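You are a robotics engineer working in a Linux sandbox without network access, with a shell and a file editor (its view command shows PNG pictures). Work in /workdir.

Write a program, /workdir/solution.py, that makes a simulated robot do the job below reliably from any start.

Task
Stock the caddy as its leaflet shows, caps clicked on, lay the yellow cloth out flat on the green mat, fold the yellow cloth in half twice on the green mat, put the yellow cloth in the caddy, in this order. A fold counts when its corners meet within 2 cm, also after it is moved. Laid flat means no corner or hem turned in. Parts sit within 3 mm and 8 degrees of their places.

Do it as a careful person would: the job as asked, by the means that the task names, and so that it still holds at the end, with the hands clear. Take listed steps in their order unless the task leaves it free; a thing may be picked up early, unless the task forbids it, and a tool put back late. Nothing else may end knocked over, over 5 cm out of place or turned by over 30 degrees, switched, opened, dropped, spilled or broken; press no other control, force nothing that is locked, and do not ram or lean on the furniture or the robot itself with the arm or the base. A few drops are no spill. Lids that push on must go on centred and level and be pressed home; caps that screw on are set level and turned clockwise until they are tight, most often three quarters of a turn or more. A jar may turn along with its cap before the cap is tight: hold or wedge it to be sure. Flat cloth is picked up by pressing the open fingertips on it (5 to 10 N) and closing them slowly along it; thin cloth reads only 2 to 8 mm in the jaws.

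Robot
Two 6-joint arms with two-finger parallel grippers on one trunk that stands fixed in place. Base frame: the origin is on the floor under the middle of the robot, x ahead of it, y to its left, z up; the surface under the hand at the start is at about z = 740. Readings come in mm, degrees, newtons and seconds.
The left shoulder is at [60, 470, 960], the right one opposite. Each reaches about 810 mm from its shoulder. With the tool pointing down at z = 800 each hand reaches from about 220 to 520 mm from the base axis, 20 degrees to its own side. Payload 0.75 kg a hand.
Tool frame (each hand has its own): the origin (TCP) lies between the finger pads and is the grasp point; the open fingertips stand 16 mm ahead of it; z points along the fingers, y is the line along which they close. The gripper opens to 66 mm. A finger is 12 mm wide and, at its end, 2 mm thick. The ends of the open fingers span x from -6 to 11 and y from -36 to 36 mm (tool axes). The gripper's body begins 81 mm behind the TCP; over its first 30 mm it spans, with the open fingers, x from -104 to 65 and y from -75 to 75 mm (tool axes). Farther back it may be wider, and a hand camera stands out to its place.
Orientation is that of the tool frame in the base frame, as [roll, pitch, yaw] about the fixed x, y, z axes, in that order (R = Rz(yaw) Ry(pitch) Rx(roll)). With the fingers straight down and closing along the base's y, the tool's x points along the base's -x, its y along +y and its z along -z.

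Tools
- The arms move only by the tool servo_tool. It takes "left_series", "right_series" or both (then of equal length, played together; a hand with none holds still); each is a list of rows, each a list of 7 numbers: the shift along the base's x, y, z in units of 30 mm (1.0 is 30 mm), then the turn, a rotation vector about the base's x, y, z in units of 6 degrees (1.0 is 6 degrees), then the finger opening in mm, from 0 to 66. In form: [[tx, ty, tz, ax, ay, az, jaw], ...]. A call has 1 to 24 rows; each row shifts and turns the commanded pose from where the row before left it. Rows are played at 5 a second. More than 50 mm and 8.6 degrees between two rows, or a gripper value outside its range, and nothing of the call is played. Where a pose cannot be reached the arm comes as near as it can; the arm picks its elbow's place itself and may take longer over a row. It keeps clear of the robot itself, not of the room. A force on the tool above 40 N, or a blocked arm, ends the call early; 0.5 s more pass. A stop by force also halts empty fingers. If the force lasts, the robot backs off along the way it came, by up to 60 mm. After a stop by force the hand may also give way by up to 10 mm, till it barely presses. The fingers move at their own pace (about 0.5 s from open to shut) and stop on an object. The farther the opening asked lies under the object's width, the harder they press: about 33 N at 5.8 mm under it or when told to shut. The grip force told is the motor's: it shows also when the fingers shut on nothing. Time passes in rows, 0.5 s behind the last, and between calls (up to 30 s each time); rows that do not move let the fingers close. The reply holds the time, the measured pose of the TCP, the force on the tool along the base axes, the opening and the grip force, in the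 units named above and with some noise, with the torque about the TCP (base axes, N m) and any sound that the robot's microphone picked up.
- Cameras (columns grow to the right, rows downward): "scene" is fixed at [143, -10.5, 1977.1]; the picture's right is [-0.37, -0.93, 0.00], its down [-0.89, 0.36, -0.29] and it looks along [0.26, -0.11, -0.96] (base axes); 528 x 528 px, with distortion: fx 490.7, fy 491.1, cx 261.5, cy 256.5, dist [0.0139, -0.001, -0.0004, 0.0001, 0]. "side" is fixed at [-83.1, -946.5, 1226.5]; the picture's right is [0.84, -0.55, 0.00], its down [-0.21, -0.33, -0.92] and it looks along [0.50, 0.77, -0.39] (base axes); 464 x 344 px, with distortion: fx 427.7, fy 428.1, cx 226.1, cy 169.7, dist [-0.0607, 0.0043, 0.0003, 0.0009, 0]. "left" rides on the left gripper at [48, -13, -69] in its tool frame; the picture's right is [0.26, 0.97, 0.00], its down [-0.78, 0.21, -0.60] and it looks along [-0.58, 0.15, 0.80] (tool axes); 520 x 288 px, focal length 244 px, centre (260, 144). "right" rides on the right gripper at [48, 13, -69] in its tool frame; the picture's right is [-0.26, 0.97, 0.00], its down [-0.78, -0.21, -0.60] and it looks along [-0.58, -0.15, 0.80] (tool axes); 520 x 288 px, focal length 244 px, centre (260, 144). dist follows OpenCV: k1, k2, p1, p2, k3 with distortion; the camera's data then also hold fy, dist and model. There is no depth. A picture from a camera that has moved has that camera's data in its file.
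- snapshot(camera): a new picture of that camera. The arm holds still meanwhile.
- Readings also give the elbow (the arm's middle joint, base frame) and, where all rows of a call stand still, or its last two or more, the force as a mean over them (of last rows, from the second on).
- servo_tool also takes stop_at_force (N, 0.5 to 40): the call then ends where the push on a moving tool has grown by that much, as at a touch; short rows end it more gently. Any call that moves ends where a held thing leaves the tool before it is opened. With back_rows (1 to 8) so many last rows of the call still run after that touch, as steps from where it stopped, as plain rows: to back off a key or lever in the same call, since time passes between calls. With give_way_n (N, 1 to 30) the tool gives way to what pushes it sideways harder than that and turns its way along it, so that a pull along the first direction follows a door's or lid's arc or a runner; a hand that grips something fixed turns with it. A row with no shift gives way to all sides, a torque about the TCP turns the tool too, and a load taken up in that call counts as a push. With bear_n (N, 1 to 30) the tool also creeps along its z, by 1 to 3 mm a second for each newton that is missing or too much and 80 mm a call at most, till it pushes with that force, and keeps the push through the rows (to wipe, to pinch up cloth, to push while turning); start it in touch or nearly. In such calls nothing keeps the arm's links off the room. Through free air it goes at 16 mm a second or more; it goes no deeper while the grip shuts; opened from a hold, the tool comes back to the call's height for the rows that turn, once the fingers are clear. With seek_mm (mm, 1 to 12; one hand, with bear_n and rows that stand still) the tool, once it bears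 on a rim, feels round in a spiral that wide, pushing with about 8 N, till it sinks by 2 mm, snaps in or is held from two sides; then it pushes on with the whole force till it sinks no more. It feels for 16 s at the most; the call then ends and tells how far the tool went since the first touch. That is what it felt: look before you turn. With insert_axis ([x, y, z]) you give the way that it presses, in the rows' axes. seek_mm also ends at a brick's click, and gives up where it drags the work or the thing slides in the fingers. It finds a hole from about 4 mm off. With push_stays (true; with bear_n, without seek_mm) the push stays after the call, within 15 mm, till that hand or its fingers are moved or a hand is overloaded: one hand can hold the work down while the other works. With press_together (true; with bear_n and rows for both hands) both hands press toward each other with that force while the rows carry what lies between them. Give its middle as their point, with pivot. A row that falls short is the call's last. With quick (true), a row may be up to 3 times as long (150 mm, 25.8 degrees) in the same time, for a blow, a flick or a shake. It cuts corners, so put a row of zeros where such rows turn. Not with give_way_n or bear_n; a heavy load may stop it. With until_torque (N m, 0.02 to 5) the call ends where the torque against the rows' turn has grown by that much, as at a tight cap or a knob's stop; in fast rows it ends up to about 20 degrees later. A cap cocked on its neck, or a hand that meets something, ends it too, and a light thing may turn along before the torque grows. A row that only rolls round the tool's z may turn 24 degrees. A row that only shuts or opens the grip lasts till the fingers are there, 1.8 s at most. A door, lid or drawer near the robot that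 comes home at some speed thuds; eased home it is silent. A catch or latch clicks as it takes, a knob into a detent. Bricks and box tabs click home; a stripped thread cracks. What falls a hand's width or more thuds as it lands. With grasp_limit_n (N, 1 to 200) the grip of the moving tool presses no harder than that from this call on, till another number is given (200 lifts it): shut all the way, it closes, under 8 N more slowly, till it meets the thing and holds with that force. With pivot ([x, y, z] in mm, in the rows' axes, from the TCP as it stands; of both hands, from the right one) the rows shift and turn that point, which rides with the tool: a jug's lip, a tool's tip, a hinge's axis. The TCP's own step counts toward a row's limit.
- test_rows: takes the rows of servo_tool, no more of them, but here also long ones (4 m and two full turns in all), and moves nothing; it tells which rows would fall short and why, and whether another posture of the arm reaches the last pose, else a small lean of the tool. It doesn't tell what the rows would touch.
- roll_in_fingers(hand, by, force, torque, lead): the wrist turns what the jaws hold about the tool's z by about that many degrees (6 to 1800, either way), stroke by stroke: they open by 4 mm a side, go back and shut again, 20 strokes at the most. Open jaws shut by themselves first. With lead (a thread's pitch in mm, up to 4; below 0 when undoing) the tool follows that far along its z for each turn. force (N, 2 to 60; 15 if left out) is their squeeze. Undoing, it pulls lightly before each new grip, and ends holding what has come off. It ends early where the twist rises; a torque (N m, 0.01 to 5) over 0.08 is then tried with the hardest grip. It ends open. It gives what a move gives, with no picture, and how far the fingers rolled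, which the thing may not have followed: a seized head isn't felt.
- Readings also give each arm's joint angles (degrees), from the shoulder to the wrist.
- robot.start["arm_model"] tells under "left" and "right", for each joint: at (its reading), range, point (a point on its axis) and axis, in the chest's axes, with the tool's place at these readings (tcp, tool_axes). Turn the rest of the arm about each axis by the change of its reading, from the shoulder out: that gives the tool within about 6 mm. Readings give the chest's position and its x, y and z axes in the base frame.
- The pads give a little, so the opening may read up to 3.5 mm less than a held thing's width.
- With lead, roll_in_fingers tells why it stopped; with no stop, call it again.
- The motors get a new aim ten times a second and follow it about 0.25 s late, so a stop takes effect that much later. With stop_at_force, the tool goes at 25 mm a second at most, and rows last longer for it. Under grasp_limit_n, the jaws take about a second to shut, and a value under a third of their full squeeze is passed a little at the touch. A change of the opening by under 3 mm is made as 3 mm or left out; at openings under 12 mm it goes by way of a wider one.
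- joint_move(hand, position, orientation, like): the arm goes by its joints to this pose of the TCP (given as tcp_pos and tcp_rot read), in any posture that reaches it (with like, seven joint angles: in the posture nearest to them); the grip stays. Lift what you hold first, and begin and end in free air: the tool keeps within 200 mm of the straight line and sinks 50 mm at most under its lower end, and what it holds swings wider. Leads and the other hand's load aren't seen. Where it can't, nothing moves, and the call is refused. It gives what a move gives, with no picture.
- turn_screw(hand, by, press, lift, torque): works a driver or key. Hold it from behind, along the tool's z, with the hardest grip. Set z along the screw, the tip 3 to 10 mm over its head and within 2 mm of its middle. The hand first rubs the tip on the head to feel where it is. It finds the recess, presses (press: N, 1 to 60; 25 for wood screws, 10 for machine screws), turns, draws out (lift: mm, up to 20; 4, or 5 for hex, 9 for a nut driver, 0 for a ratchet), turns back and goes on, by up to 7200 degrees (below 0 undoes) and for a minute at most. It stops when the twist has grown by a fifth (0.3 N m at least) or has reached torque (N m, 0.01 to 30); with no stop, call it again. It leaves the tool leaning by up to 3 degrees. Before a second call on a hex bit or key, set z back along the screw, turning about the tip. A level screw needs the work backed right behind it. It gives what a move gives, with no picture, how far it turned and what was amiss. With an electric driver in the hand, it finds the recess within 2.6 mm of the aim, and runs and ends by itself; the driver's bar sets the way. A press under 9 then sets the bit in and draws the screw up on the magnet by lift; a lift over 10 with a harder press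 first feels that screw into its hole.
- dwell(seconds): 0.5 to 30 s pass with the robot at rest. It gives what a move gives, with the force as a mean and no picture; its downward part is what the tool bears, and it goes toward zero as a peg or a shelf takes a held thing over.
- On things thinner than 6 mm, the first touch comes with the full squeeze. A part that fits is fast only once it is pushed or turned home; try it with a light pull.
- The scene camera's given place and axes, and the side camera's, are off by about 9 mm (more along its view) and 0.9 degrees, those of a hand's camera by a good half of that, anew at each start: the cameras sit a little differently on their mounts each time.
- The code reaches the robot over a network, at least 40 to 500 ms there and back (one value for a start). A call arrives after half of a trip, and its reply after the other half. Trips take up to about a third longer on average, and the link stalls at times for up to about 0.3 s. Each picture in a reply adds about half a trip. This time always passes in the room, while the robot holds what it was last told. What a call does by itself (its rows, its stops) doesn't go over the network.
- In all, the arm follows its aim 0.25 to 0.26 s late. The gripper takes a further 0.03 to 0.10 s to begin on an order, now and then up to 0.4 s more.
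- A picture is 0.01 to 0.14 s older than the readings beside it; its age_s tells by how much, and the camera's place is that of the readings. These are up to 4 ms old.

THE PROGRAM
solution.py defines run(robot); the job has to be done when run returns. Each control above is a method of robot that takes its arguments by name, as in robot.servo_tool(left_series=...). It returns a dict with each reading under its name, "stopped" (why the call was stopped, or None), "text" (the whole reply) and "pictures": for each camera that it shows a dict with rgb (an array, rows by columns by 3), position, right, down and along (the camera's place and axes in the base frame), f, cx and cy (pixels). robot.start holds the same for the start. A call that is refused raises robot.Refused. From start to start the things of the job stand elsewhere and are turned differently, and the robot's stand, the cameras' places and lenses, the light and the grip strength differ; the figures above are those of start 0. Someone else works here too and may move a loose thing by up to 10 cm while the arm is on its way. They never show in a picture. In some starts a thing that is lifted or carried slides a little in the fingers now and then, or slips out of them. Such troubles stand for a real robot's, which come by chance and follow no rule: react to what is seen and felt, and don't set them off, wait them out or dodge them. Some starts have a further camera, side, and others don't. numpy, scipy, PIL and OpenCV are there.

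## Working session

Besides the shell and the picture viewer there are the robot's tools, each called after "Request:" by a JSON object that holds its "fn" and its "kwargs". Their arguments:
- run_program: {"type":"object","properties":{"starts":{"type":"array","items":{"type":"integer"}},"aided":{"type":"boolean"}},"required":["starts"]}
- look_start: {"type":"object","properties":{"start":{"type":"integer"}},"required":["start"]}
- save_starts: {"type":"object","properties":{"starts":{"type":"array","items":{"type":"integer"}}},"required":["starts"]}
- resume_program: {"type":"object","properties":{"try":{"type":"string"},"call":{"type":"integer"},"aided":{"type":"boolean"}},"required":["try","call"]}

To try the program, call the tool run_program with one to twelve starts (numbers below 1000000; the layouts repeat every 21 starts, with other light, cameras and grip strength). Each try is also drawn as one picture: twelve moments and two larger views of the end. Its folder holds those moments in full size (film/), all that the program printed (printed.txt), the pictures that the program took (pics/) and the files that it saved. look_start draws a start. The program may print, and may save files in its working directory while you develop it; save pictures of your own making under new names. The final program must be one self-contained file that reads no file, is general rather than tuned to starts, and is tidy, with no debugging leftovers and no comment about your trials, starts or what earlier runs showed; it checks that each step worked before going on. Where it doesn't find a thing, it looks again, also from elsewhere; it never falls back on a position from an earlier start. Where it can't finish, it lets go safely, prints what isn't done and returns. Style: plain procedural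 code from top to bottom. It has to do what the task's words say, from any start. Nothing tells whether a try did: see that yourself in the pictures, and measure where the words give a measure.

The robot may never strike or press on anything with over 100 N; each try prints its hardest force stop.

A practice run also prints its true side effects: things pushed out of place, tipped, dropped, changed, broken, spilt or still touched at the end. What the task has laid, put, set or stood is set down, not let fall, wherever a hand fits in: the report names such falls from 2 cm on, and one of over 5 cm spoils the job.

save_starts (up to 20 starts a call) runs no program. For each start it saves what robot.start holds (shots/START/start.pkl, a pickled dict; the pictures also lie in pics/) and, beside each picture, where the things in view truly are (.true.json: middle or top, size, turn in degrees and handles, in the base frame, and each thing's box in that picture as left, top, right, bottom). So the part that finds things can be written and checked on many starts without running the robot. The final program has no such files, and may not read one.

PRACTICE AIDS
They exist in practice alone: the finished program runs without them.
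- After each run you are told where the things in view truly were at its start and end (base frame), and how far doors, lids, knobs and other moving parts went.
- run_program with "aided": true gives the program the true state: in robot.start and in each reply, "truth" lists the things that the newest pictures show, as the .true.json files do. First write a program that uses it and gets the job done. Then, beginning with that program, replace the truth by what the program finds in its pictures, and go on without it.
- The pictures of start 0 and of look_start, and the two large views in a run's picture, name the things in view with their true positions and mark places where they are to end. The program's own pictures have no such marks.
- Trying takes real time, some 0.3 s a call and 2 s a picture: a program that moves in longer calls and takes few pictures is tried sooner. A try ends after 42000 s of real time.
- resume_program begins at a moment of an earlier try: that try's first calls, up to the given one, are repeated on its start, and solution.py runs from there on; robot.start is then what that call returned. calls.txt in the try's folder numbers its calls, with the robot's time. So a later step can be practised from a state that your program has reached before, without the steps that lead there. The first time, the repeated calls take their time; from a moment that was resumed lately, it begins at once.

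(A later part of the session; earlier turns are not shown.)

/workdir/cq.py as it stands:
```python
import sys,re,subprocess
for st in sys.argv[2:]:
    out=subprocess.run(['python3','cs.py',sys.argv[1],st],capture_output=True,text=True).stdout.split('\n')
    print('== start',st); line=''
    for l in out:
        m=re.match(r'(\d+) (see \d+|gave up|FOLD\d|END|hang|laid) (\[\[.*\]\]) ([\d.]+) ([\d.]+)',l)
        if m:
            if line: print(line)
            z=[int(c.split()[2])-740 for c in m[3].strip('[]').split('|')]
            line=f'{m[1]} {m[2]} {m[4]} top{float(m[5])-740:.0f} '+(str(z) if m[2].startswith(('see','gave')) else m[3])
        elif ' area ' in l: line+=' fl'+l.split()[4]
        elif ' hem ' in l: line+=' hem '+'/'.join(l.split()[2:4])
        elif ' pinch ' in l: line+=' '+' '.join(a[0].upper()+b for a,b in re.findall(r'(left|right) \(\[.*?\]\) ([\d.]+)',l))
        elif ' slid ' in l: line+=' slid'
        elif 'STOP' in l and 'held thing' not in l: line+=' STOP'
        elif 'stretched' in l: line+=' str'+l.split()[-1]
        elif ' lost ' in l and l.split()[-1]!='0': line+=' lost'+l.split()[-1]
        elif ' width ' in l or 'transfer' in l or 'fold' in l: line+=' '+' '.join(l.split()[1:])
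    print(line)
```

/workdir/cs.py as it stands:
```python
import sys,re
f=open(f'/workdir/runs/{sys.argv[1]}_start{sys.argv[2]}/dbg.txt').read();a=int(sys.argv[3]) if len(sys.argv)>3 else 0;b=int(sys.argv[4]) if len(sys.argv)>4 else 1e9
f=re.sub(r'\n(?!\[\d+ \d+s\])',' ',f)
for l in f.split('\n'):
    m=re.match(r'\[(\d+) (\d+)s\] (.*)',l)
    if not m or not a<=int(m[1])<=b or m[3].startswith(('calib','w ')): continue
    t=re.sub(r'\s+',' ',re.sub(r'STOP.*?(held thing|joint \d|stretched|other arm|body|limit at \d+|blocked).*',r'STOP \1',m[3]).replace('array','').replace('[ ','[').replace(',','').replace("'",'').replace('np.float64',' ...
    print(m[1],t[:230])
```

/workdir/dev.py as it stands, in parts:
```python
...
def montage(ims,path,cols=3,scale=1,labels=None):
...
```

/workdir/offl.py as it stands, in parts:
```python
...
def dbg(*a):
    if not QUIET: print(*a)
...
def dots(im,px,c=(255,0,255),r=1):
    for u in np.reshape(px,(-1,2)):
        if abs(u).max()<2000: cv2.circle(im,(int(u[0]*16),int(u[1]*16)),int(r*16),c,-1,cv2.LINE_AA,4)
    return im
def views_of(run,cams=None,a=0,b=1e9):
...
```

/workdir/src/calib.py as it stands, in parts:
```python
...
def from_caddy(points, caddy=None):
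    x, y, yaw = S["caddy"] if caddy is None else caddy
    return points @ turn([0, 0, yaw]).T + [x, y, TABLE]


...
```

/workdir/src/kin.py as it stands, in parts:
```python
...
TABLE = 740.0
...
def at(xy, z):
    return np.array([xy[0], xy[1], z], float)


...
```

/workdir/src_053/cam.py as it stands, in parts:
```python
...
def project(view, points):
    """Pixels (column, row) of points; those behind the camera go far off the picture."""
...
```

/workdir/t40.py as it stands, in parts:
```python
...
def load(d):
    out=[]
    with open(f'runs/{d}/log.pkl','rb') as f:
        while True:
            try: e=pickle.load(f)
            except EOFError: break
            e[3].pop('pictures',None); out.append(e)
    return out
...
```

```bash
cd /workdir && python3 cq.py 054 42 64 65 66 68 69 75 78 79 80 81 83 2>&1 | cut -c1-230
```

```text
== start 42
50 see 0 0.22 top66 [1, 24, 28, 1] fl38.4 L6.7
69 see 1 0.39 top50 [16, 50, 4, 6] fl17.2 hem 42/True L2.1 R2.1 str175
93 see 2 0.79 top29 [1, 4, 9, 1] fl24.4 slid
105 see 3 0.98 top16 [1, 5, 16, 1] fl11.3 slid
117 see 4 0.98 top10 [1, 5, 10, 1] fl4.5 L2.5 R2.5
138 FOLD1 0.52 top13 [[422 -33 741|414 258 741|398 269 749|423 -27 743]] fl12.0 L6.1
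174 FOLD2 0.28 top20 [[408 274 749|414 258 741|399 269 744|407 279 748]] fl5.5 R4.2
198 hang 0.21 top88 [[536 -64 750|538 -71 741|527 -62 746|536 -61 749]]
201 laid 0.24 top54 [[558 -265 754|555 -269 745|548 -261 751|557 -261 753]]
209 FOLD2 0.26 top28 [[557 -265 754|555 -269 745|548 -261 751|557 -261 753]] fl4.6 slid slid
244 END 0.26 top25 [[548 -237 754|547 -241 745|538 -235 751|547 -233 753]]
== start 64
 STOP
62 see 0 0.27 top56 [1, 9, 1, 1] fl22.6 L4.0
81 see 1 0.23 top62 [1, 13, 23, 1] fl30.7 hem 260/False L3.0
100 see 2 0.31 top52 [1, 1, 3, 14] fl54.0 hem 86/True L8.6 R2.8 str236
124 see 3 0.54 top40 [1, 1, 2, 38] fl41.7 hem 57/True L2.6 R2.2 str239
145 see 4 0.81 top32 [1, 1, 1, 15] fl10.2 slid
157 see 5 0.93 top19 [1, 1, 1, 1] fl19.0 slid
169 see 6 0.9 top29 [1, 1, 1, 1] fl13.9 slid
181 see 7 0.99 top10 [1, 1, 1, 1] fl16.1 slid
193 see 8 1.0 top9 [1, 1, 1, 1] fl15.3 slid
205 see 9 1.0 top9 [1, 1, 1, 1] fl15.6 slid
217 see 10 1.0 top7 [1, 1, 1, 1] fl15.2 slid
229 see 11 1.0 top7 [1, 1, 1, 1] fl11.2 hem 19/True L2.6 R3.8 str271
250 see 12 0.88 top29 [1, 1, 3, 1] fl16.0 slid
262 see 13 1.0 top6 [1, 1, 1, 1] fl15.3
267 see 14 1.0 top6 [1, 1, 1, 1] fl15.0
272 see 15 1.0 top6 [1, 1, 1, 1] fl15.5
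277 see 16 1.0 top6 [1, 1, 1, 1] fl15.1
282 see 17 1.0 top6 [1, 1, 1, 1] fl15.0 slid
294 see 18 1.0 top6 [1, 1, 1, 1] fl15.2 slid
306 see 19 0.99 top6 [1, 1, 1, 1] fl15.0 hem 38/True L2.4 R2.0 str223
327 see 20 0.87 top28 [1, 1, 1, 1] fl27.5 slid
339 see 21 0.98 top10 [6, 1, 1, 10] fl14.0 slid
351 see 22 0.99 top10 [5, 1, 1, 10] fl13.2 slid
363 see 23 0.99 top11 [6, 1, 1, 11] fl13.9
366 END 0.99 top11 [[323 199 746|596 127 741|552 -148 741|268 -78 751]]
== start 65
54 see 0 0.24 top58 [1, 7, 1, 1] fl15.4 L9.4
73 see 1 0.23 top66 [1, 25, 1, 1] fl30.1 hem 260/False L10.1
92 see 2 0.34 top46 [1, 1, 9, 14] fl33.7 hem 36/True L7.0 R2.3 str218
113 see 3 0.46 top44 [1, 1, 9, 3] fl43.6 hem 93/True L6.2 R2.7 str202
134 see 4 0.46 top47 [1, 1, 28, 2] fl55.1 hem 60/True L15.6 R2.3 str216
156 see 5 0.49 top37 [1, 1, 24, 6] fl158.0 L2.7
175 see 6 0.51 top47 [22, 3, 1, 1] fl38.4 hem 46/True L3.5 R2.3 str152
196 see 7 0.79 top32 [15, 13, 1, 1] fl15.0 slid
208 see 8 0.92 top19 [12, 7, 1, 1] fl26.0 slid
220 see 9 0.89 top27 [12, 6, 2, 1] fl30.0 slid
232 see 10 0.97 top13 [10, 7, 9, 1] fl10.1 slid
244 see 11 0.97 top13 [10, 7, 9, 1] fl8.3 L2.7 R2.7
265 FOLD1 0.49 top14 [[426 261 753|411 250 741|425 -32 744|428 -25 748]] fl5.5 L8.6
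301 FOLD2 0.25 top28 [[427 262 742|411 250 741|420 265 755|405 255 745]] fl9.8 R4.7
325 hang 0.21 top82 [[529 44 742|512 30 741|525 43 746|511 34 745]]
328 laid 0.23 top58 [[548 -160 751|547 -164 745|547 -163 761|540 -167 751]]
336 FOLD2 0.26 top25 [[548 -160 751|547 -164 745|546 -163 761|540 -167 750]] fl4.6 slid slid
371 END 0.26 top24 [[542 -133 749|540 -138 745|539 -138 761|533 -142 749]]
== start 66
 STOP STOP
54 see 0 0.27 top56 [1, 14, 1, 15] fl19.8 L17.0
73 see 1 0.24 top57 [1, 14, 17, 2] fl26.5 hem 78/True L15.3 R6.7 str208
96 see 2 0.61 top44 [1, 21, -28, 2] fl13.7 hem 26/True L6.3 R2.5 str235
119 see 3 0.88 top28 [7, 1, 1, 1] fl10.8 slid
131 see 4 0.97 top15 [1, 1, 2, 2] fl9.6 slid
143 see 5 0.98 top14 [1, 1, 1, 2] fl8.1 slid
155 see 6 0.98 top13 [1, 2, 1, 2] fl10.9 slid
167 see 7 0.98 top14 [1, 2, 1, 2] fl10.0 slid
179 see 8 0.97 top14 [1, 2, 1, 2] fl12.9 slid
191 see 9 0.95 top14 [1, 2, 1, 2] fl10.7 slid
203 see 10 0.99 top14 [1, 1, 1, 3] fl8.3 hem 8/True L4.0 R2.5 str266
224 see 11 0.87 top29 [1, 1, 1, 3] fl7.7 slid
236 see 12 0.99 top13 [1, 3, 1, 2] fl8.4 slid
248 see 13 1.0 top13 [1, 3, 1, 2] fl8.5 slid
260 see 14 1.0 top13 [1, 3, 1, 2] fl9.0 slid
272 see 15 0.99 top13 [1, 3, 1, 1] fl10.8 slid
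284 see 16 0.97 top14 [1, 2, 1, 1] fl8.5 slid
296 see 17 0.99 top14 [1, 3, 2, 2] fl8.1 slid
308 see 18 0.97 top14 [1, 2, 1, 1] fl8.2 hem 43/True L2.3 R2.3 str236
329 see 19 0.93 top31 [1, 1, 1, 1] fl15.7
332 END 0.93 top31 [[642 159 741|388 174 741|384 -120 741|667 -107 741]]
== start 68
62 see 0 0.28 top61 [1, 7, 1, 8] fl15.4 L9.9
81 see 1 0.34 top49 [3, 1, 10, 1] fl75.7 hem 59/True L0.0 R10.1 L4.0 str118
111 see 2 0.49 top48 [10, 24, 1, 1] fl40.9 hem 64/True L16.2 R7.8 str207
132 see 3 0.45 top38 [4, 16, 1, 1] fl104.2 hem 25/True L2.1 R5.2 str223
154 see 4 0.79 top31 [1, 14, 1, 2] fl25.0 slid
166 see 5 0.94 top28 [1, 19, 5, 1] fl18.3 slid
178 see 6 0.94 top30 [1, 19, 1, 1] fl19.0 slid
190 see 7 0.98 top17 [1, 17, 1, 1] fl20.3 slid
202 see 8 0.99 top17 [1, 17, 1, 1] fl19.8 slid
214 see 9 0.99 top17 [1, 17, 1, 1] fl19.4 slid
226 see 10 0.98 top17 [1, 17, 1, 1] fl18.7 slid
238 see 11 0.98 top17 [1, 17, 1, 1] fl16.5 hem 34/True L2.5 R2.9 str272
259 see 12 0.87 top29 [1, 8, 1, 1] fl17.0 slid
271 see 13 0.99 top16 [1, 16, 1, 1] fl16.3 slid
283 see 14 1.0 top15 [1, 15, 1, 1] fl14.4 slid
295 see 15 0.99 top15 [1, 15, 1, 1] fl12.6
298 END 0.99 top15 [[309 141 741|325 -147 755|609 -139 741|593 141 741]]
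== start 69
54 see 0 0.29 top53 [1, 14, 1, 2] fl23.3 L3.1
73 see 1 0.3 top44 [2, 18, 13, 1] fl47.6 hem 111/True L3.5 R3.8 str174
94 see 2 0.4 top38 [1, 3, 2, 1] fl47.0 hem 63/True L7.0 R2.3 str146
115 see 3 0.6 top42 [1, 1, 5, 1] fl13.0 hem 34/True L11.6 R2.5 str178
137 see 4 0.82 top30 [1, 2, 1, 10] fl69.2 slid
149 see 5 0.89 top17 [1, 2, 1, 8] fl58.5 STOP slid
161 see 6 0.9 top15 [2, 2, 1, 7] fl58.1 slid
173 see 7 0.95 top19 [1, 2, 1, 9] fl51.7 slid
186 see 8 0.93 top19 [1, 2, 1, 16] fl20.7 hem 25/True L3.0 R2.7 str270
207 see 9 0.85 top30 [2, 1, 1, 30] fl14.7 slid
219 see 10 0.89 top28 [1, 1, 4, 28] fl10.3 slid
231 see 11 0.88 top18 [1, 1, 2, 18] fl8.2 slid
243 see 12 0.97 top20 [1, 1, 4, 20] fl6.6 hem 34/True L2.5 R2.3 str258
264 see 13 0.9 top28 [1, 1, 1, 2] fl5.1 slid
276 see 14 0.99 top9 [1, 1, 1, 9] fl8.0 L2.6 R2.6
297 FOLD1 0.5 top16 [[426 262 746|428 -32 746|415 -37 742|429 252 756]] fl9.1 STOP L3.2
334 FOLD2 0.27 top26 [[427 262 741|427 266 744|419 278 745|431 255 744]] fl11.5 R10.8
358 hang 0.22 top85 [[522 9 741|526 0 746|512 17 748|527 3 745]]
361 laid 0.26 top51 [[549 -193 747|551 -203 751|539 -182 753|550 -197 752]]
369 FOLD2 0.27 top30 [[548 -192 747|551 -202 750|539 -181 752|550 -196 751]] fl10.4 slid slid
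404 END 0.27 top29 [[546 -166 747|550 -175 750|537 -155 753|549 -170 751]]
== start 75
54 see 0 0.32 top48 [1, 8, 1, 1] fl38.6 L11.2
73 see 1 0.3 top47 [17, 5, 1, 12] fl34.6 hem 70/True L4.0 R8.8 str168
94 see 2 0.34 top46 [-8, 32, 1, 10] fl58.5 hem 92/True L7.5 R2.2 str212
118 see 3 0.45 top39 [1, 1, 13, 1] fl23.0 hem 24/True L9.3 R2.4 str253
140 see 4 0.85 top29 [1, 9, 2, 1] fl11.0 slid
152 see 5 0.98 top11 [1, 11, 1, 1] fl5.6 L3.5 R2.6
173 FOLD1 0.51 top30 [[416 261 741|406 264 751|420 -23 743|419 -30 743]] fl15.9 L8.5
209 FOLD2 0.3 top32 [[416 261 741|405 269 745|403 271 757|427 98 741]] fl14.6 R2.6
233 hang 0.24 top86 [[492 36 741|480 43 745|475 45 754|522 -109 746]]
236 laid 0.28 top53 [[542 -181 745|531 -170 749|526 -167 758|561 -320 745]]
244 FOLD2 0.28 top51 [[542 -181 745|531 -170 749|527 -167 758|561 -319 745]] fl22.3 slid slid
279 END 0.29 top35 [[542 -165 745|531 -159 749|529 -159 758|561 -304 745]]
== start 78
47 see 0 0.27 top55 [1, 12, 1, 1] fl18.3 L13.3
66 see 1 0.19 top55 [1, 16, 22, 2] fl29.0 hem 128/True L3.8 R7.2 str192
91 see 2 0.24 top59 [1, 21, 27, 2] fl23.8 hem 176/True L4.2 R10.3 str175
114 see 3 0.38 top36 [1, 7, 1, 1] fl67.4 hem 79/True L4.6 R2.3 str234
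136 see 4 0.47 top45 [3, 22, 3, 4] fl66.3 hem 50/True L11.0 R2.7 str274
160 see 5 0.46 top32 [2, 3, 3, 1] fl48.3 L2.3
179 see 6 0.42 top42 [1, 1, 6, 4] fl73.9 hem 33/True L4.6 R2.3 str172
200 see 7 0.7 top36 [10, 1, 29, 2] fl12.5 slid
212 see 8 0.78 top27 [4, 1, 3, 3] fl14.1 hem 58/True L4.2 R2.7 str210
233 see 9 0.82 top35 [5, 4, 1, 4] fl37.9 slid
245 see 10 0.92 top26 [5, 1, 1, 4] fl32.1 slid
257 see 11 0.96 top15 [4, 1, 1, 4] fl11.1 slid
269 see 12 0.99 top14 [5, 1, 1, 4] fl14.1 slid
281 see 13 0.99 top11 [5, 1, 1, 4] fl11.1 slid
293 see 14 1.0 top9 [5, 1, 1, 4] fl6.6 L2.7 R2.7
314 FOLD1 0.53 top15 [[437 257 741|424 -32 749|432 -22 743|408 272 745]] fl13.8 L8.7
350 FOLD2 0.32 top44 [[437 257 741|444 147 741|428 270 748|409 272 742]] fl13.9 R2.3
374 hang 0.27 top81 [[504 28 741|523 -83 749|491 37 745|472 37 743]]
377 laid 0.31 top52 [[552 -183 745|554 -287 745|541 -169 750|524 -164 750]]
385 FOLD2 0.31 top39 [[553 -184 745|557 -287 745|541 -169 750|524 -164 749]] fl11.8 slid slid
420 END 0.3 top38 [[549 -164 745|566 -274 745|540 -164 752|522 -164 746]]
== start 79
 STOP
54 see 0 0.28 top54 [1, 2, 1, 2] fl32.3 L8.4
73 see 1 0.2 top51 [1, 8, 1, 1] fl40.6 hem 260/False L10.5
92 see 2 0.38 top39 [1, 1, 1, 9] fl61.2 hem 102/True L6.2 R2.4 str177
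113 see 3 0.62 top43 [2, 1, 1, 1] fl13.6 hem 40/True L3.0 R2.7 str238
137 see 4 0.77 top30 [3, 1, 1, 26] fl14.1 slid
149 see 5 0.89 top27 [2, 1, 11, 19] fl21.2 slid
161 see 6 0.93 top25 [2, 14, 6, 19] fl18.7 slid
173 see 7 0.97 top18 [2, 3, 11, 18] fl21.5 hem 31/True L2.7 R2.4 str277
194 see 8 0.82 top30 [2, 3, 1, 1] fl10.6 slid
206 see 9 0.96 top14 [2, 10, 2, 12] fl6.3 L2.7 R2.4
227 FOLD1 0.51 top25 [[411 -39 743|431 255 753|427 265 741|422 -27 741]] fl13.4 L5.1
263 FOLD2 0.26 top27 [[407 282 758|431 253 752|427 265 741|416 258 751]] fl12.6 R3.5
287 hang 0.21 top88 [[506 10 749|533 -17 749|528 -3 741|523 -17 748]]
290 laid 0.24 top59 [[528 -189 752|554 -220 753|549 -204 745|544 -218 757]]
298 FOLD2 0.26 top31 [[528 -189 751|554 -219 753|549 -204 745|543 -217 756]] fl18.2 slid slid
333 END 0.26 top31 [[521 -165 752|551 -190 753|543 -176 745|543 -190 758]]
== start 80
61 see 0 0.27 top52 [1, 9, 1, 1] fl15.8 L6.5
80 see 1 0.42 top37 [4, 1, 8, 1] fl66.2 hem 44/True L2.3 R2.3 str305
106 see 2 0.43 top50 [9, 4, 5, 3] fl80.5 hem 47/True L2.3 R2.7 str233
128 see 3 0.92 top18 [1, 1, 1, 1] fl17.0 slid
140 see 4 0.96 top23 [1, 1, 1, 1] fl21.1 slid
152 see 5 0.98 top20 [1, 1, 2, 1] fl26.8
157 see 6 0.98 top20 [1, 1, 2, 1] fl26.0 slid
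169 see 7 0.96 top21 [1, 1, 1, 1] fl16.6 slid
181 see 8 0.99 top19 [1, 1, 1, 1] fl13.8 hem 13/True L2.7 R4.2 str275
202 see 9 0.86 top30 [1, 1, 1, 1] fl12.6 slid
214 see 10 0.99 top7 [1, 1, 1, 1] fl6.5 L2.7 R2.7
235 FOLD1 0.53 top9 [[425 265 742|425 -24 741|428 -27 742|428 263 742]] fl5.4 L3.0
271 FOLD2 0.26 top22 [[425 265 741|412 263 752|420 276 757|428 262 741]] fl9.6 R10.3
295 hang 0.21 top85 [[515 -2 741|513 -14 750|511 2 755|518 -4 742]]
298 laid 0.24 top52 [[547 -204 745|545 -215 752|542 -194 755|549 -203 746]]
307 FOLD2 0.25 top31 [[547 -202 745|543 -213 753|541 -193 755|548 -201 746]] fl118.9
== start 81
 STOP
68 see 0 0.24 top60 [1, 9, 1, 19] fl12.8 L11.9
87 see 1 0.36 top45 [16, 45, 13, 1] fl11.7 hem 33/True L9.4 R2.9 str205
108 see 2 0.47 top43 [1, 1, 32, 1] fl64.5 hem 63/True L4.3 R16.0 str247
131 see 3 0.52 top34 [1, 1, 8, 1] fl19.8 hem 39/True L11.3 R1.6 R2.0 str213
161 see 4 0.85 top31 [1, 1, 1, 1] fl19.3 slid
173 see 5 0.94 top21 [1, 1, 1, 1] fl18.9 slid
185 see 6 0.98 top10 [1, 1, 1, 2] fl24.2 slid
197 see 7 0.97 top12 [1, 1, 1, 1] fl15.7 slid
209 see 8 0.96 top14 [1, 1, 1, 1] fl12.9 slid
221 see 9 0.96 top13 [1, 1, 1, 1] fl15.4 slid
233 see 10 0.96 top14 [1, 1, 1, 1] fl14.2 slid
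245 see 11 0.97 top14 [1, 1, 1, 1] fl14.9 hem 42/True L2.5 R2.3 str214
266 see 12 0.91 top23 [1, 1, 1, 1] fl40.8 slid
278 see 13 0.98 top19 [1, 1, 1, 1] fl30.2 slid
290 see 14 0.98 top9 [1, 1, 1, 1] fl21.4 slid
302 see 15 1.0 top10 [1, 1, 1, 1] fl23.0 slid
314 see 16 1.0 top10 [1, 1, 1, 1] fl23.2 slid
326 see 17 0.99 top10 [1, 1, 1, 1] fl22.2 slid
338 see 18 0.97 top11 [1, 1, 1, 1] fl19.2 slid
350 see 19 1.0 top9 [1, 1, 2, 1] fl17.8 hem 41/True L2.5 R2.5 str249
371 see 20 0.91 top28 [1, 1, 1, 3] fl18.6
374 END 0.91 top28 [[355 -172 741|367 101 741|615 124 741|607 -151 743]]
== start 83
61 see 0 0.26 top64 [1, 44, 1, 4] fl39.4 L4.8
80 see 1 0.36 top48 [5, 1, 12, 1] fl73.1 hem 102/True L3.6 R2.2 str273
102 see 2 0.4 top42 [7, 6, 7, 1] fl19.1 hem 55/True L2.5 R3.8 str214
123 see 3 0.48 top32 [7, 16, 1, 4] fl112.2 hem 57/True L2.5 R2.2 str189
144 see 4 0.79 top33 [16, 1, 3, 1] fl26.3 slid
156 see 5 0.91 top18 [1, 1, 4, 1] fl14.5 slid
168 see 6 0.95 top13 [1, 1, 5, 1] fl8.4 slid
180 see 7 0.94 top14 [1, 1, 8, 1] fl12.3 hem 48/True STOP L3.1 R10.7 str227
203 see 8 0.75 top44 [1, 1, 19, 1] fl16.0 slid
215 see 9 0.84 top17 [1, 1, 1, 1] fl18.0 hem 39/True L10.7 R2.7 fold: dropped [0.0 2.5]
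239 see 10 0.6 top48 [1, 28, 1, 1] fl59.6 hem 29/True L2.5 R0.0 R2.5 str264
270 see 11 0.86 top30 [1, 1, 7, 10] fl9.1 slid
282 see 12 0.93 top18 [1, 1, 1, 1] fl12.9 slid
294 see 13 0.93 top15 [1, 1, 1, 1] fl10.2 slid
306 see 14 0.98 top10 [1, 1, 1, 1] fl6.9 L2.5 R2.5
327 FOLD1 0.51 top13 [[434 268 742|438 -22 741|433 -29 741|419 256 744]] fl9.1 L4.5
363 FOLD2 0.24 top21 [[434 268 741|434 281 744|431 279 746|419 256 743]] fl8.7 R4.8
387 hang 0.21 top81 [[538 -1 741|538 1 746|540 -4 747|524 -14 743]]
390 laid 0.24 top50 [[560 -206 745|562 -204 750|562 -209 751|545 -217 746]]
398 FOLD2 0.26 top23 [[560 -205 745|562 -204 750|562 -209 751|544 -217 746]] fl6.5 slid slid
433 END 0.26 top23 [[553 -175 745|555 -174 750|555 -179 751|540 -189 746]]
```

```bash
cd /workdir && cat offl.py | head -60; cat cs.py; ls runs/054_start65; grep -n "LOW\|TOP\|peer" runs/054_start65/dbg.txt | cut -c1-200; python3 - <<'E'
import pickle
L=pickle.load(open('/workdir/runs/054_start65/log.pkl','rb'))
print(type(L),len(L))
E
```

```text
# offline helpers: load the source modules without a robot
from dev import *
import os
def dbg(*a):
    if not QUIET: print(*a)
QUIET=True
for m in ('kin','cam','motion','calib','survey','parts','stock','cloth','fold','main'):
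    if os.path.exists(f'/workdir/src/{m}.py'): exec(open(f'/workdir/src/{m}.py').read())
class FakeRobot:
    Refused=RuntimeError
    def __init__(s,start): s.start=start
    def snapshot(s,camera): return {'pictures':{camera:s.pic}}
def view_of(p):
    S['reading']=p['read'];S['robot'].pic=p
    v=look(p['cam']);v['n']=p['n'];v['truth']=p.get('truth');return v
def fresh(run):
    L=load(run);begin(FakeRobot(L[0][3]));return L
def dots(im,px,c=(255,0,255),r=1):
    for u in np.reshape(px,(-1,2)):
        if abs(u).max()<2000: cv2.circle(im,(int(u[0]*16),int(u[1]*16)),int(r*16),c,-1,cv2.LINE_AA,4)
    return im
def views_of(run,cams=None,a=0,b=1e9):
    L=fresh(run);st=[]
    with open(run+'/state.pkl','rb') as f:
        while True:
            try: st.append(pickle.load(f))
            except EOFError: break
    rb=S['robot'];S.update(st[-1][1][0]);S['robot']=rb
    return [view_of(p) for p in pics(run,cams) if a<=p['n']<=b and p['read'] is not None],st[-1][1][1]
import sys,re
f=open(f'/workdir/runs/{sys.argv[1]}_start{sys.argv[2]}/dbg.txt').read();a=int(sys.argv[3]) if len(sys.argv)>3 else 0;b=int(sys.argv[4]) if len(sys.argv)>4 else 1e9
f=re.sub(r'\n(?!\[\d+ \d+s\])',' ',f)
for l in f.split('\n'):
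    m=re.match(r'\[(\d+) (\d+)s\] (.*)',l)
    if not m or not a<=int(m[1])<=b or m[3].startswith(('calib','w ')): continue
    t=re.sub(r'\s+',' ',re.sub(r'STOP.*?(held thing|joint \d|stretched|other arm|body|limit at \d+|blocked).*',r'STOP \1',m[3]).replace('array','').replace('[ ','[').replace(',','').replace("'",'').replace('np.float64','')).replace('[ ','[').replace('] [','|').strip()
    print(m[1],t[:230])
calls.txt
dbg.txt
film
film.png
log.pkl
pics
printed.txt
solution.py
state.pkl
28:[100 161s] STOP stopped in row 10 (right hand): the held thing left the tool; the commanded pose is now the measured one []
76:[265 445s]   peer left 47 [495. 321. 794.] [-0.7 -0.6 -0.5] 115
77:[270 454s] LOW1L [[426, 261, 753], [411, 250, 741], [425, -32, 744], [428, -25, 748]] 0.49 754.0 [65.9, 65.5]
78:[270 454s]   peer right 36 [ 476. -106.  794.] [-0.5  0.7 -0.5] 115
79:[275 465s] LOW1R [[426, 261, 753], [411, 250, 741], [425, -32, 744], [428, -25, 748]] 0.49 754.0 [65.9, 65.5]
91:[301 499s]   peer left 47 [491. 320. 794.] [-0.7 -0.6 -0.5] 115
92:[306 508s] LOW [[427, 262, 742], [411, 250, 741], [420, 265, 755], [405, 255, 745]] 0.25 768.0 [65.5, 65.5]
93:[306 508s]   peer left 33 [439. 306. 837.] [-0.2 -0.5 -0.8] 115
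94:[311 513s] TOP [[427, 262, 742], [411, 250, 741], [420, 265, 755], [405, 255, 745]] 0.25 768.0 [65.5, 65.5]
105:[336 549s]   peer right 61 [ 558. -144.  899.] [-0.2 -0.2 -1. ] 165
106:[341 560s] TOP [[548, -160, 751], [547, -164, 745], [546, -163, 761], [540, -167, 750]] 0.26 765.0 [65.5, 65.5]
111:[363 587s]   peer right 61 [ 558. -144.  899.] [-0.2 -0.2 -1. ] 165
112:[368 594s] TOP [[542, -133, 749], [540, -138, 745], [539, -138, 761], [533, -142, 749]] 0.26 764.0 [65.5, 65.9]
<class 'tuple'> 4
```

```bash
cd /workdir && cat devlog.py; cat src/cam.py; cat src/motion.py
```

```text
# ---- dev logging (not part of the final program)
import pickle as _pk
class _Log:
    def __init__(s, r):
        s._r = r; s.Refused = r.Refused; s.start = r.start; s.n = 0; s.truth = r.start.get('truth'); s.t = 0
        s._g = open('state.pkl', 'wb'); s._f = open('log.pkl', 'wb'); s._w('start', {}, r.start)
    def _w(s, name, kw, rep):
        _pk.dump((s.n, name, kw, rep), s._f); s._f.flush()
    def __getattr__(s, name):
        f = getattr(s._r, name)
        def g(**kw):
            rep = f(**kw); s.n += 1
            if rep.get('truth'): s.truth = rep['truth']
            s.t = rep.get('time', s.t)
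            s._w(name, kw, rep)
            _pk.dump((s.n, ({k: v for k, v in S.items() if k not in ('robot', 'fingers', 'FIT', 'views', 'slacks', 'most')}, globals().get('KNOWN'))), s._g); s._g.flush()
            return rep
        return g
_run = run
def run(robot):
    import builtins
    lg = _Log(robot)
    globals()['LOG'] = lg
    globals()['print'] = lambda *a, **k: builtins.print('[%d %.0fs]' % (lg.n, lg.t), *a, flush=True, **k)
    np.set_printoptions(precision=1, suppress=True, linewidth=200)
    _run(lg)
def dbg(*a):
    import builtins
    with open('dbg.txt','a') as f: builtins.print('[%d %.0fs]' % (LOG.n, LOG.t), *a, file=f)
def true(name):
    for t in LOG.truth or []:
        if name in t['name']: return t
def restore(robot):
    import base64
    st, known = min(_pk.loads(base64.b64decode(_STATE)), key=lambda e: abs(e[0] - robot.start['time']))[1]
    S.clear(); S.update(st); S['robot'] = robot
    if 'time' in robot.start: S['reading'] = robot.start
    if known: KNOWN.update(known)
# ---------------------------------------------------------------- cameras and outlines

def project(view, points):
    """Pixels (column, row) of points; those behind the camera go far off the picture."""
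    c = (points - view["t"]) @ view["R"]
    depth = c[..., 2:]
    xy = np.where(depth > 5, c[..., :2] / np.maximum(depth, 5), 50.0)
    r2 = np.minimum((xy**2).sum(-1, keepdims=True), 1.5)
    return xy * (1 + view["k"][0] * r2 + view["k"][1] * r2**2) * view["f"] + view["centre"]


def rays(view, pixels):
    seen = (np.asarray(pixels, float) - view["centre"]) / view["f"]
    xy = seen
    for _ in range(4):
        r2 = (xy**2).sum(-1, keepdims=True)
        xy = seen / (1 + view["k"][0] * r2 + view["k"][1] * r2**2)
    d = np.concatenate([xy, np.ones_like(xy[..., :1])], -1) @ view["R"].T
    return d / np.linalg.norm(d, axis=-1, keepdims=True)


def on_plane(view, pixels, z):
    d = rays(view, pixels)
    return view["t"] + d * (z - view["t"][2]) / np.minimum(d[..., 2:], -1e-3)


def sample(image, pixels, outside=0.0, order=1):
    return ndimage.map_coordinates(image, [pixels[..., 1], pixels[..., 0]], order=order, cval=outside)


def raw_view(name, picture):
    """A picture with its camera as the robot reports it."""
    u, _, v = np.linalg.svd(np.array([picture["right"], picture["down"], picture["along"]], float).T)
    return {"name": name, "rgb": picture["rgb"], "R": u @ v, "t": np.array(picture["position"], float),
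            "f": np.array([picture["f"], picture.get("fy", picture["f"])], float),
            "centre": np.array([picture["cx"], picture["cy"]]) - 0.5, "k": list(picture.get("dist", [0, 0]))[:2],
            "free": np.ones(picture["rgb"].shape[:2], np.float32)}


def nudged(view, x):
    """The view with its camera turned (x[:3]) and shifted (x[3:6]) in its own axes."""
    return dict(view, R=view["R"] @ turn(x[:3]), t=view["t"] + view["R"] @ x[3:6])


def line_samples(a, b, outward, step):
    """Rows of (point, tangent, outward direction) along a straight edge."""
    count = max(2, int(np.linalg.norm(b - a) / step))
    points = a + ((np.arange(count) + 0.5) / count)[:, None] * (b - a)
    return np.c_[points, np.tile(np.r_[unit(b - a), outward], (count, 1))]


def box_outline(low, high, eye, step):
    """Samples of those edges of an upright box that form its outline seen from `eye`."""
    ends, out = np.array([low, high], float), []
    for along in range(3):
        i, j = (along + 1) % 3, (along + 2) % 3
        for si in (0, 1):
            for sj in (0, 1):
                if ((eye[i] > ends[si, i]) == si) == ((eye[j] > ends[sj, j]) == sj):
                    continue
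                a, outward = ends[0].copy(), np.zeros(3)
                a[i], a[j] = ends[si, i], ends[sj, j]
                outward[i], outward[j] = 2 * si - 1, 2 * sj - 1
                b = a.copy()
                b[along] = ends[1, along]
                out.append(line_samples(a, b, outward, step))
    return np.vstack(out)


def find_edges(view, image, samples, radius, least):
    """Searches across each sample for the place where `image` rises outwards.

    Returns the pixels found, the outline's normals and which samples found an edge."""
    points = samples[:, :3]
    start = project(view, points)
    along = project(view, points + 0.5 * samples[:, 3:6]) - start
    along /= np.maximum(np.linalg.norm(along, axis=1, keepdims=True), 1e-9)
    normal = along[:, ::-1] * [1, -1]
    normal *= np.sign(((project(view, points + 0.5 * samples[:, 6:9]) - start) * normal).sum(1))[:, None]
    steps = np.arange(-radius - 1, radius + 1.01, 0.5)
    line = start[:, None] + steps[:, None] * normal[:, None]
    profile = sum(sample(image, line + k * along[:, None], np.nan) for k in (-1, 0, 1)) / 3
    free = sample(view["free"], line, order=0)
    rise = np.nan_to_num(profile[:, 2:] - profile[:, :-2]) * free[:, 1:-1]
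    steps = steps[1:-1]
    row = np.arange(len(points))
    best = np.clip((rise * np.exp(-0.7 * (steps / radius)**2)).argmax(1), 1, len(steps) - 2)
    before, peak, after = rise[row, best - 1], rise[row, best], rise[row, best + 1]
    offset = steps[best] + 0.5 * np.clip(0.5 * (before - after) / np.minimum(before - 2 * peak + after, -1e-6), -1, 1)
    found = (peak > least) & (free[:, len(steps) // 2 + 1] > 0) & (peak >= before) & (peak >= after)
    return start + offset[:, None] * normal, normal, found


def edge_errors(view, points, pixels, normals):
    return ((project(view, points) - pixels) * normals).sum(1)

# ---------------------------------------------------------------- moving the arms

PLAY = np.array([0.05, 0.55, 0.45, 0.15, 0.15, 0.0])  # how far each joint trails its command through friction
STIFFNESS = np.array([5.0, 5, 4, 2.5, 2, 2.5])  # N m for each degree that a joint is held back


class Stuck(Exception):
    """The step at hand cannot be carried on."""


def call(tool, **arguments):
    try:
        reply = getattr(S["robot"], tool)(**arguments)
    except S["robot"].Refused as refusal:
        raise Stuck(f"{tool} was refused: {refusal}")
    if "time" in reply:
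        S["reading"] = reply
    return reply


def reading(hand, name):
    return S["reading"][f"{hand}_{name}"]


def read_joints(hand):
    mirror = 1 if hand == "right" else -1
    return np.delete(reading(hand, "joint angles"), 2) * np.array([mirror, 1, 1, mirror, 1, mirror])


def tool_pose(hand):
    """Where the tool truly is: the readings with the calibration applied."""
    q, model = read_joints(hand), S["model"][hand]
    p, R = chain(hand, q + model[:6])[2]
    return p + model[6:9] + reading(hand, "tcp_pos") - chain(hand, q)[2][0], R


def true_joints(hand):
    return joints_at(hand, tool_pose(hand), read_joints(hand))


def joints_at(hand, pose, near=None):
    return joints_for(hand, (pose[0] - S["model"][hand][6:9], pose[1]), near)


def wrist_span(hand, pose):
    return np.linalg.norm(pose[0] - HAND_LENGTH * pose[1][:, 2] - SHOULDER[hand] - S["model"][hand][6:9])


def reachable(hand, pose):
    return within_limits(hand, joints_at(hand, pose))


def command_for(hand, q):
    """The pose to ask for so that the joints stand at q, against their friction and the push that is wanted."""
    axes, points, (tcp, _) = chain(hand, q)
    give = np.cross(axes, tcp - points) @ S["push"][hand] / 1000 / STIFFNESS
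    return chain(hand, q - S["model"][hand][:6] + PLAY * S["play"][hand] + give)[2]


def rows_for(hand, joints, push=None):
    """Rows that lead a hand from where it is through these joint angles, building up a push (N) on the way."""
    q, rows = true_joints(hand), []
    last = command_for(hand, q)
    pushes = np.linspace(S["push"][hand], np.zeros(3) if push is None else push, len(joints) + 1)[1:]
    for goal, S["push"][hand] in zip(joints, pushes):
        S["play"][hand] = np.clip(S["play"][hand] + (goal - q) / 0.15, -1, 1)
        q, pose = goal, command_for(hand, goal)
        rows.append(np.r_[(pose[0] - last[0]) / 30, turn_vector(pose[1] @ last[1].T) / 6, S["jaw"][hand]])
        last = pose
    return np.array(rows)


def send(rows, **options):
    """Plays rows for one hand or both. True if all of them ran."""
    count = len(next(iter(rows.values())))
    split = {hand: [] for hand in rows}
    for i in range(count):
        parts = max(int(max(np.linalg.norm(r[i, :3]) * 30 / 49, np.linalg.norm(r[i, 3:6]) * 6 / 8.4)) + 1
                    for r in rows.values())
        for hand, r in rows.items():
            split[hand] += [[float(v) for v in (*(r[i, :6] / parts), r[i, 6])]] * parts
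    for first in range(0, len(next(iter(split.values()))), 24):
        series = {hand + "_series": r[first:first + 24] for hand, r in split.items()}
        reply = call("servo_tool", **series, **options)
        S["sounds"] += " ".join(str(value) for key, value in reply.items() if "sound" in key or "heard" in key)
        if reply["stopped"] or any("out of reach" in key for key in reply):
            dbg("STOP", reply["stopped"], [(k, v) for k, v in reply.items() if "out of reach" in k])
            for hand in rows:
                S["play"][hand], S["push"][hand] = np.zeros(6), np.zeros(3)
            return False
    return True


def steps_between(a, b, step):
    turned = np.linalg.norm(turn_vector(b[1] @ a[1].T))
    return int(max(np.linalg.norm(b[0] - a[0]) / step, turned / min(7.0, step / 3))) + 1


def follow(paths, step=38.0, jaws=None, rest=0, push=None, **options):
    """Moves hands in straight lines through their lists of poses, in time with each other, then rests for some rows."""
    S["jaw"].update(jaws or {})
    last = {hand: tool_pose(hand) for hand in paths}
    joints = {hand: [true_joints(hand)] for hand in paths}
    for goals in zip(*paths.values()):
        goals = dict(zip(paths, goals))
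        count = max(steps_between(last[hand], goals[hand], step) for hand in paths)
        for hand in paths:
            for k in range(1, count + 1):
                joints[hand].append(joints_at(hand, blend(last[hand], goals[hand], k / count), joints[hand][-1]))
        last = goals
    return send({hand: rows_for(hand, q[1:] + q[-1:] * rest, push) for hand, q in joints.items()}, **options)


def go(hand, *poses, jaw=None, **options):
    return follow({hand: poses}, jaws=None if jaw is None else {hand: jaw}, **options)


def sweep(goals):
    """Moves hands by their joints, straight from where these stand to where they must. True if all rows ran."""
    ends = {hand: (true_joints(hand), joints_at(hand, pose)) for hand, pose in goals.items()}
    count = 1
    for hand, (a, b) in ends.items():
        way = [chain(hand, a + (b - a) * s)[2] for s in np.linspace(0, 1, 7)]
        count = max(count, int(6 * max(max(np.linalg.norm(v[0] - u[0]) / 44,
                                           np.linalg.norm(turn_vector(v[1] @ u[1].T)) / 7.8)
                                       for u, v in zip(way, way[1:]))) + 1)
    shares = np.arange(1, count + 1)[:, None] / count
    return send({hand: rows_for(hand, a + (b - a) * shares) for hand, (a, b) in ends.items()})


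def swing(goals, jaw=None):
    """Moves hands through free air by their joints, which also unwinds the wrists. True if they have got there."""
    def astray(hand):
        return np.abs(true_joints(hand) - joints_at(hand, goals[hand])).max()

    if jaw is not None:
        S["jaw"].update({hand: jaw for hand in goals})
    if goals and not sweep(goals):
        for hand in [*goals, *goals]:
            if astray(hand) > 4:
                sweep({hand: goals[hand]})
    for hand in goals:
        if astray(hand) > 25:
            q = joints_at(hand, goals[hand]) - S["model"][hand][:6]
            p, R = chain(hand, q)[2]
            mirror = 1 if hand == "right" else -1
            like = np.insert(q * np.array([mirror, 1, 1, mirror, 1, mirror]), 2, 0.0)
            try:
                call("joint_move", hand=hand, position=p.tolist(), like=like.tolist(),
                     orientation=Rotation.from_matrix(R).as_euler("xyz", degrees=True).tolist())
            except Stuck:
                return False
    return all(astray(hand) < 8 for hand in goals)


def press(hands, force):
    """Has hands that touch something bear straight down on it with this force, without sliding."""
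    return send({hand: rows_for(hand, [true_joints(hand)] * 3, -force * UP) for hand in hands})


def still(hands, jaws, **options):
    """Rows that only work the fingers, one for each opening in `jaws`."""
    for hand in hands:
        S["jaw"][hand] = jaws[-1]
    return send({hand: np.c_[np.zeros((len(jaws), 6)), jaws] for hand in hands}, **options)


def shifted(pose, by):
    return pose[0] + by, pose[1]


def pose_with(point, place, R):
    """The pose that brings a point given in the tool's frame to a place."""
    return place - R @ point, R
```

```bash
cd /workdir && cat > t71.py <<'E'
# close views of run 054: t71.py TAG starts
from offl import *
import sys,re
tags=sys.argv[1].split(',');ims=[];lab=[]
for st in sys.argv[2:]:
    run=f'runs/054_start{st}';txt=open(run+'/dbg.txt').read()
    V,K=views_of(run,['left','right'])
    for tag in tags:
      for m in list(re.finditer(r'\[(\d+) \d+s\] '+tag+' ',txt))[:1]:
        n=int(m[1]);v=[v for v in V if v['n']<=n][-1]
        c=[t for t in v['truth'] or [] if t['name']=='yellow cloth'][0]
        q=from_caddy(np.array(c['own_corners'])-at(K['c0'],TABLE),K.get('caddy0'))
        im=v['rgb'].copy();im=cv2.resize(im,None,fx=2,fy=2,interpolation=cv2.INTER_CUBIC)
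        for k,p in enumerate(q):
            u=project(v,p)*2+0.5
            dots(im,u,[(255,0,0),(0,0,255),(255,0,255),(0,255,255)][k],2)
        ims.append(im[130:450,300:740].copy());lab.append(f'{st} {tag}')
montage(ims,'v/a.jpg',cols=4,labels=lab)
E
python3 t71.py LOW1L,LOW1R 42 65 69 78 79 80 83 75
```

```text
(no output)
```

View /workdir/v/a.jpg

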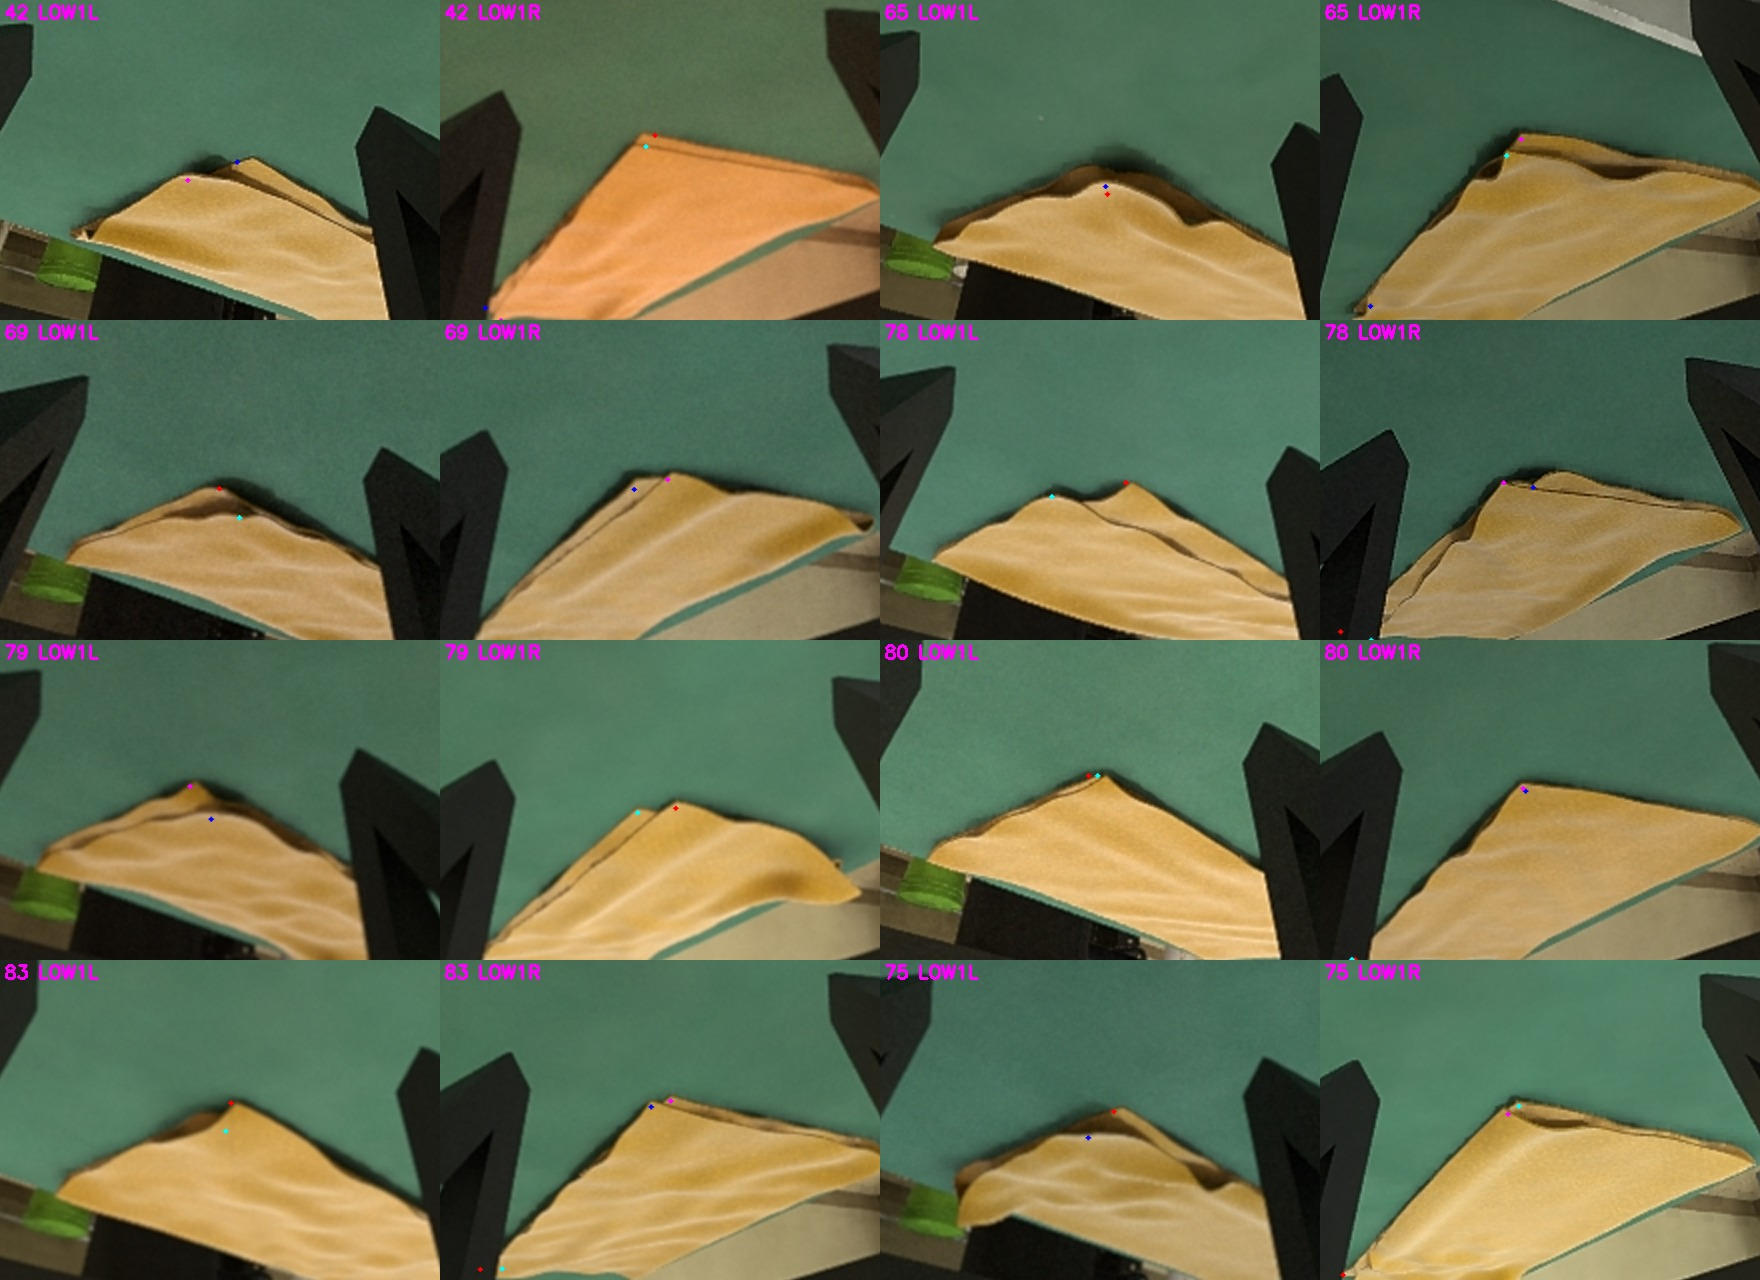

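```bash
cd /workdir && cat > t72.py <<'E'
# close views of run 054: all LOW/TOP tags
from offl import *
import sys,re
ims=[];lab=[]
for st in sys.argv[1:]:
    run=f'runs/054_start{st}';txt=open(run+'/dbg.txt').read()
    V,K=views_of(run,['left','right'])
    ms=list(re.finditer(r'\[(\d+) \d+s\] (LOW|TOP) ',txt))[:3]
    for m in (ms+ms[-1:])[:3]:
        n=int(m[1]);v=[v for v in V if v['n']<=n][-1]
        c=[t for t in v['truth'] or [] if t['name']=='yellow cloth'][0]
        q=from_caddy(np.array(c['own_corners'])-at(K['c0'],TABLE),K.get('caddy0'))
        im=v['rgb'].copy();im=cv2.resize(im,None,fx=2,fy=2,interpolation=cv2.INTER_CUBIC)
        for k,p in enumerate(q):
            u=project(v,p)*2+0.5
            dots(im,u,[(255,0,0),(0,0,255),(255,0,255),(0,255,255)][k],2)
        ims.append(im[130:430,330:710].copy());lab.append(f'{st} {m[2]}')
montage(ims,'v/a.jpg',cols=3,labels=lab)
E
python3 t72.py 42 65 69 80 83
```

```text
(no output)
```

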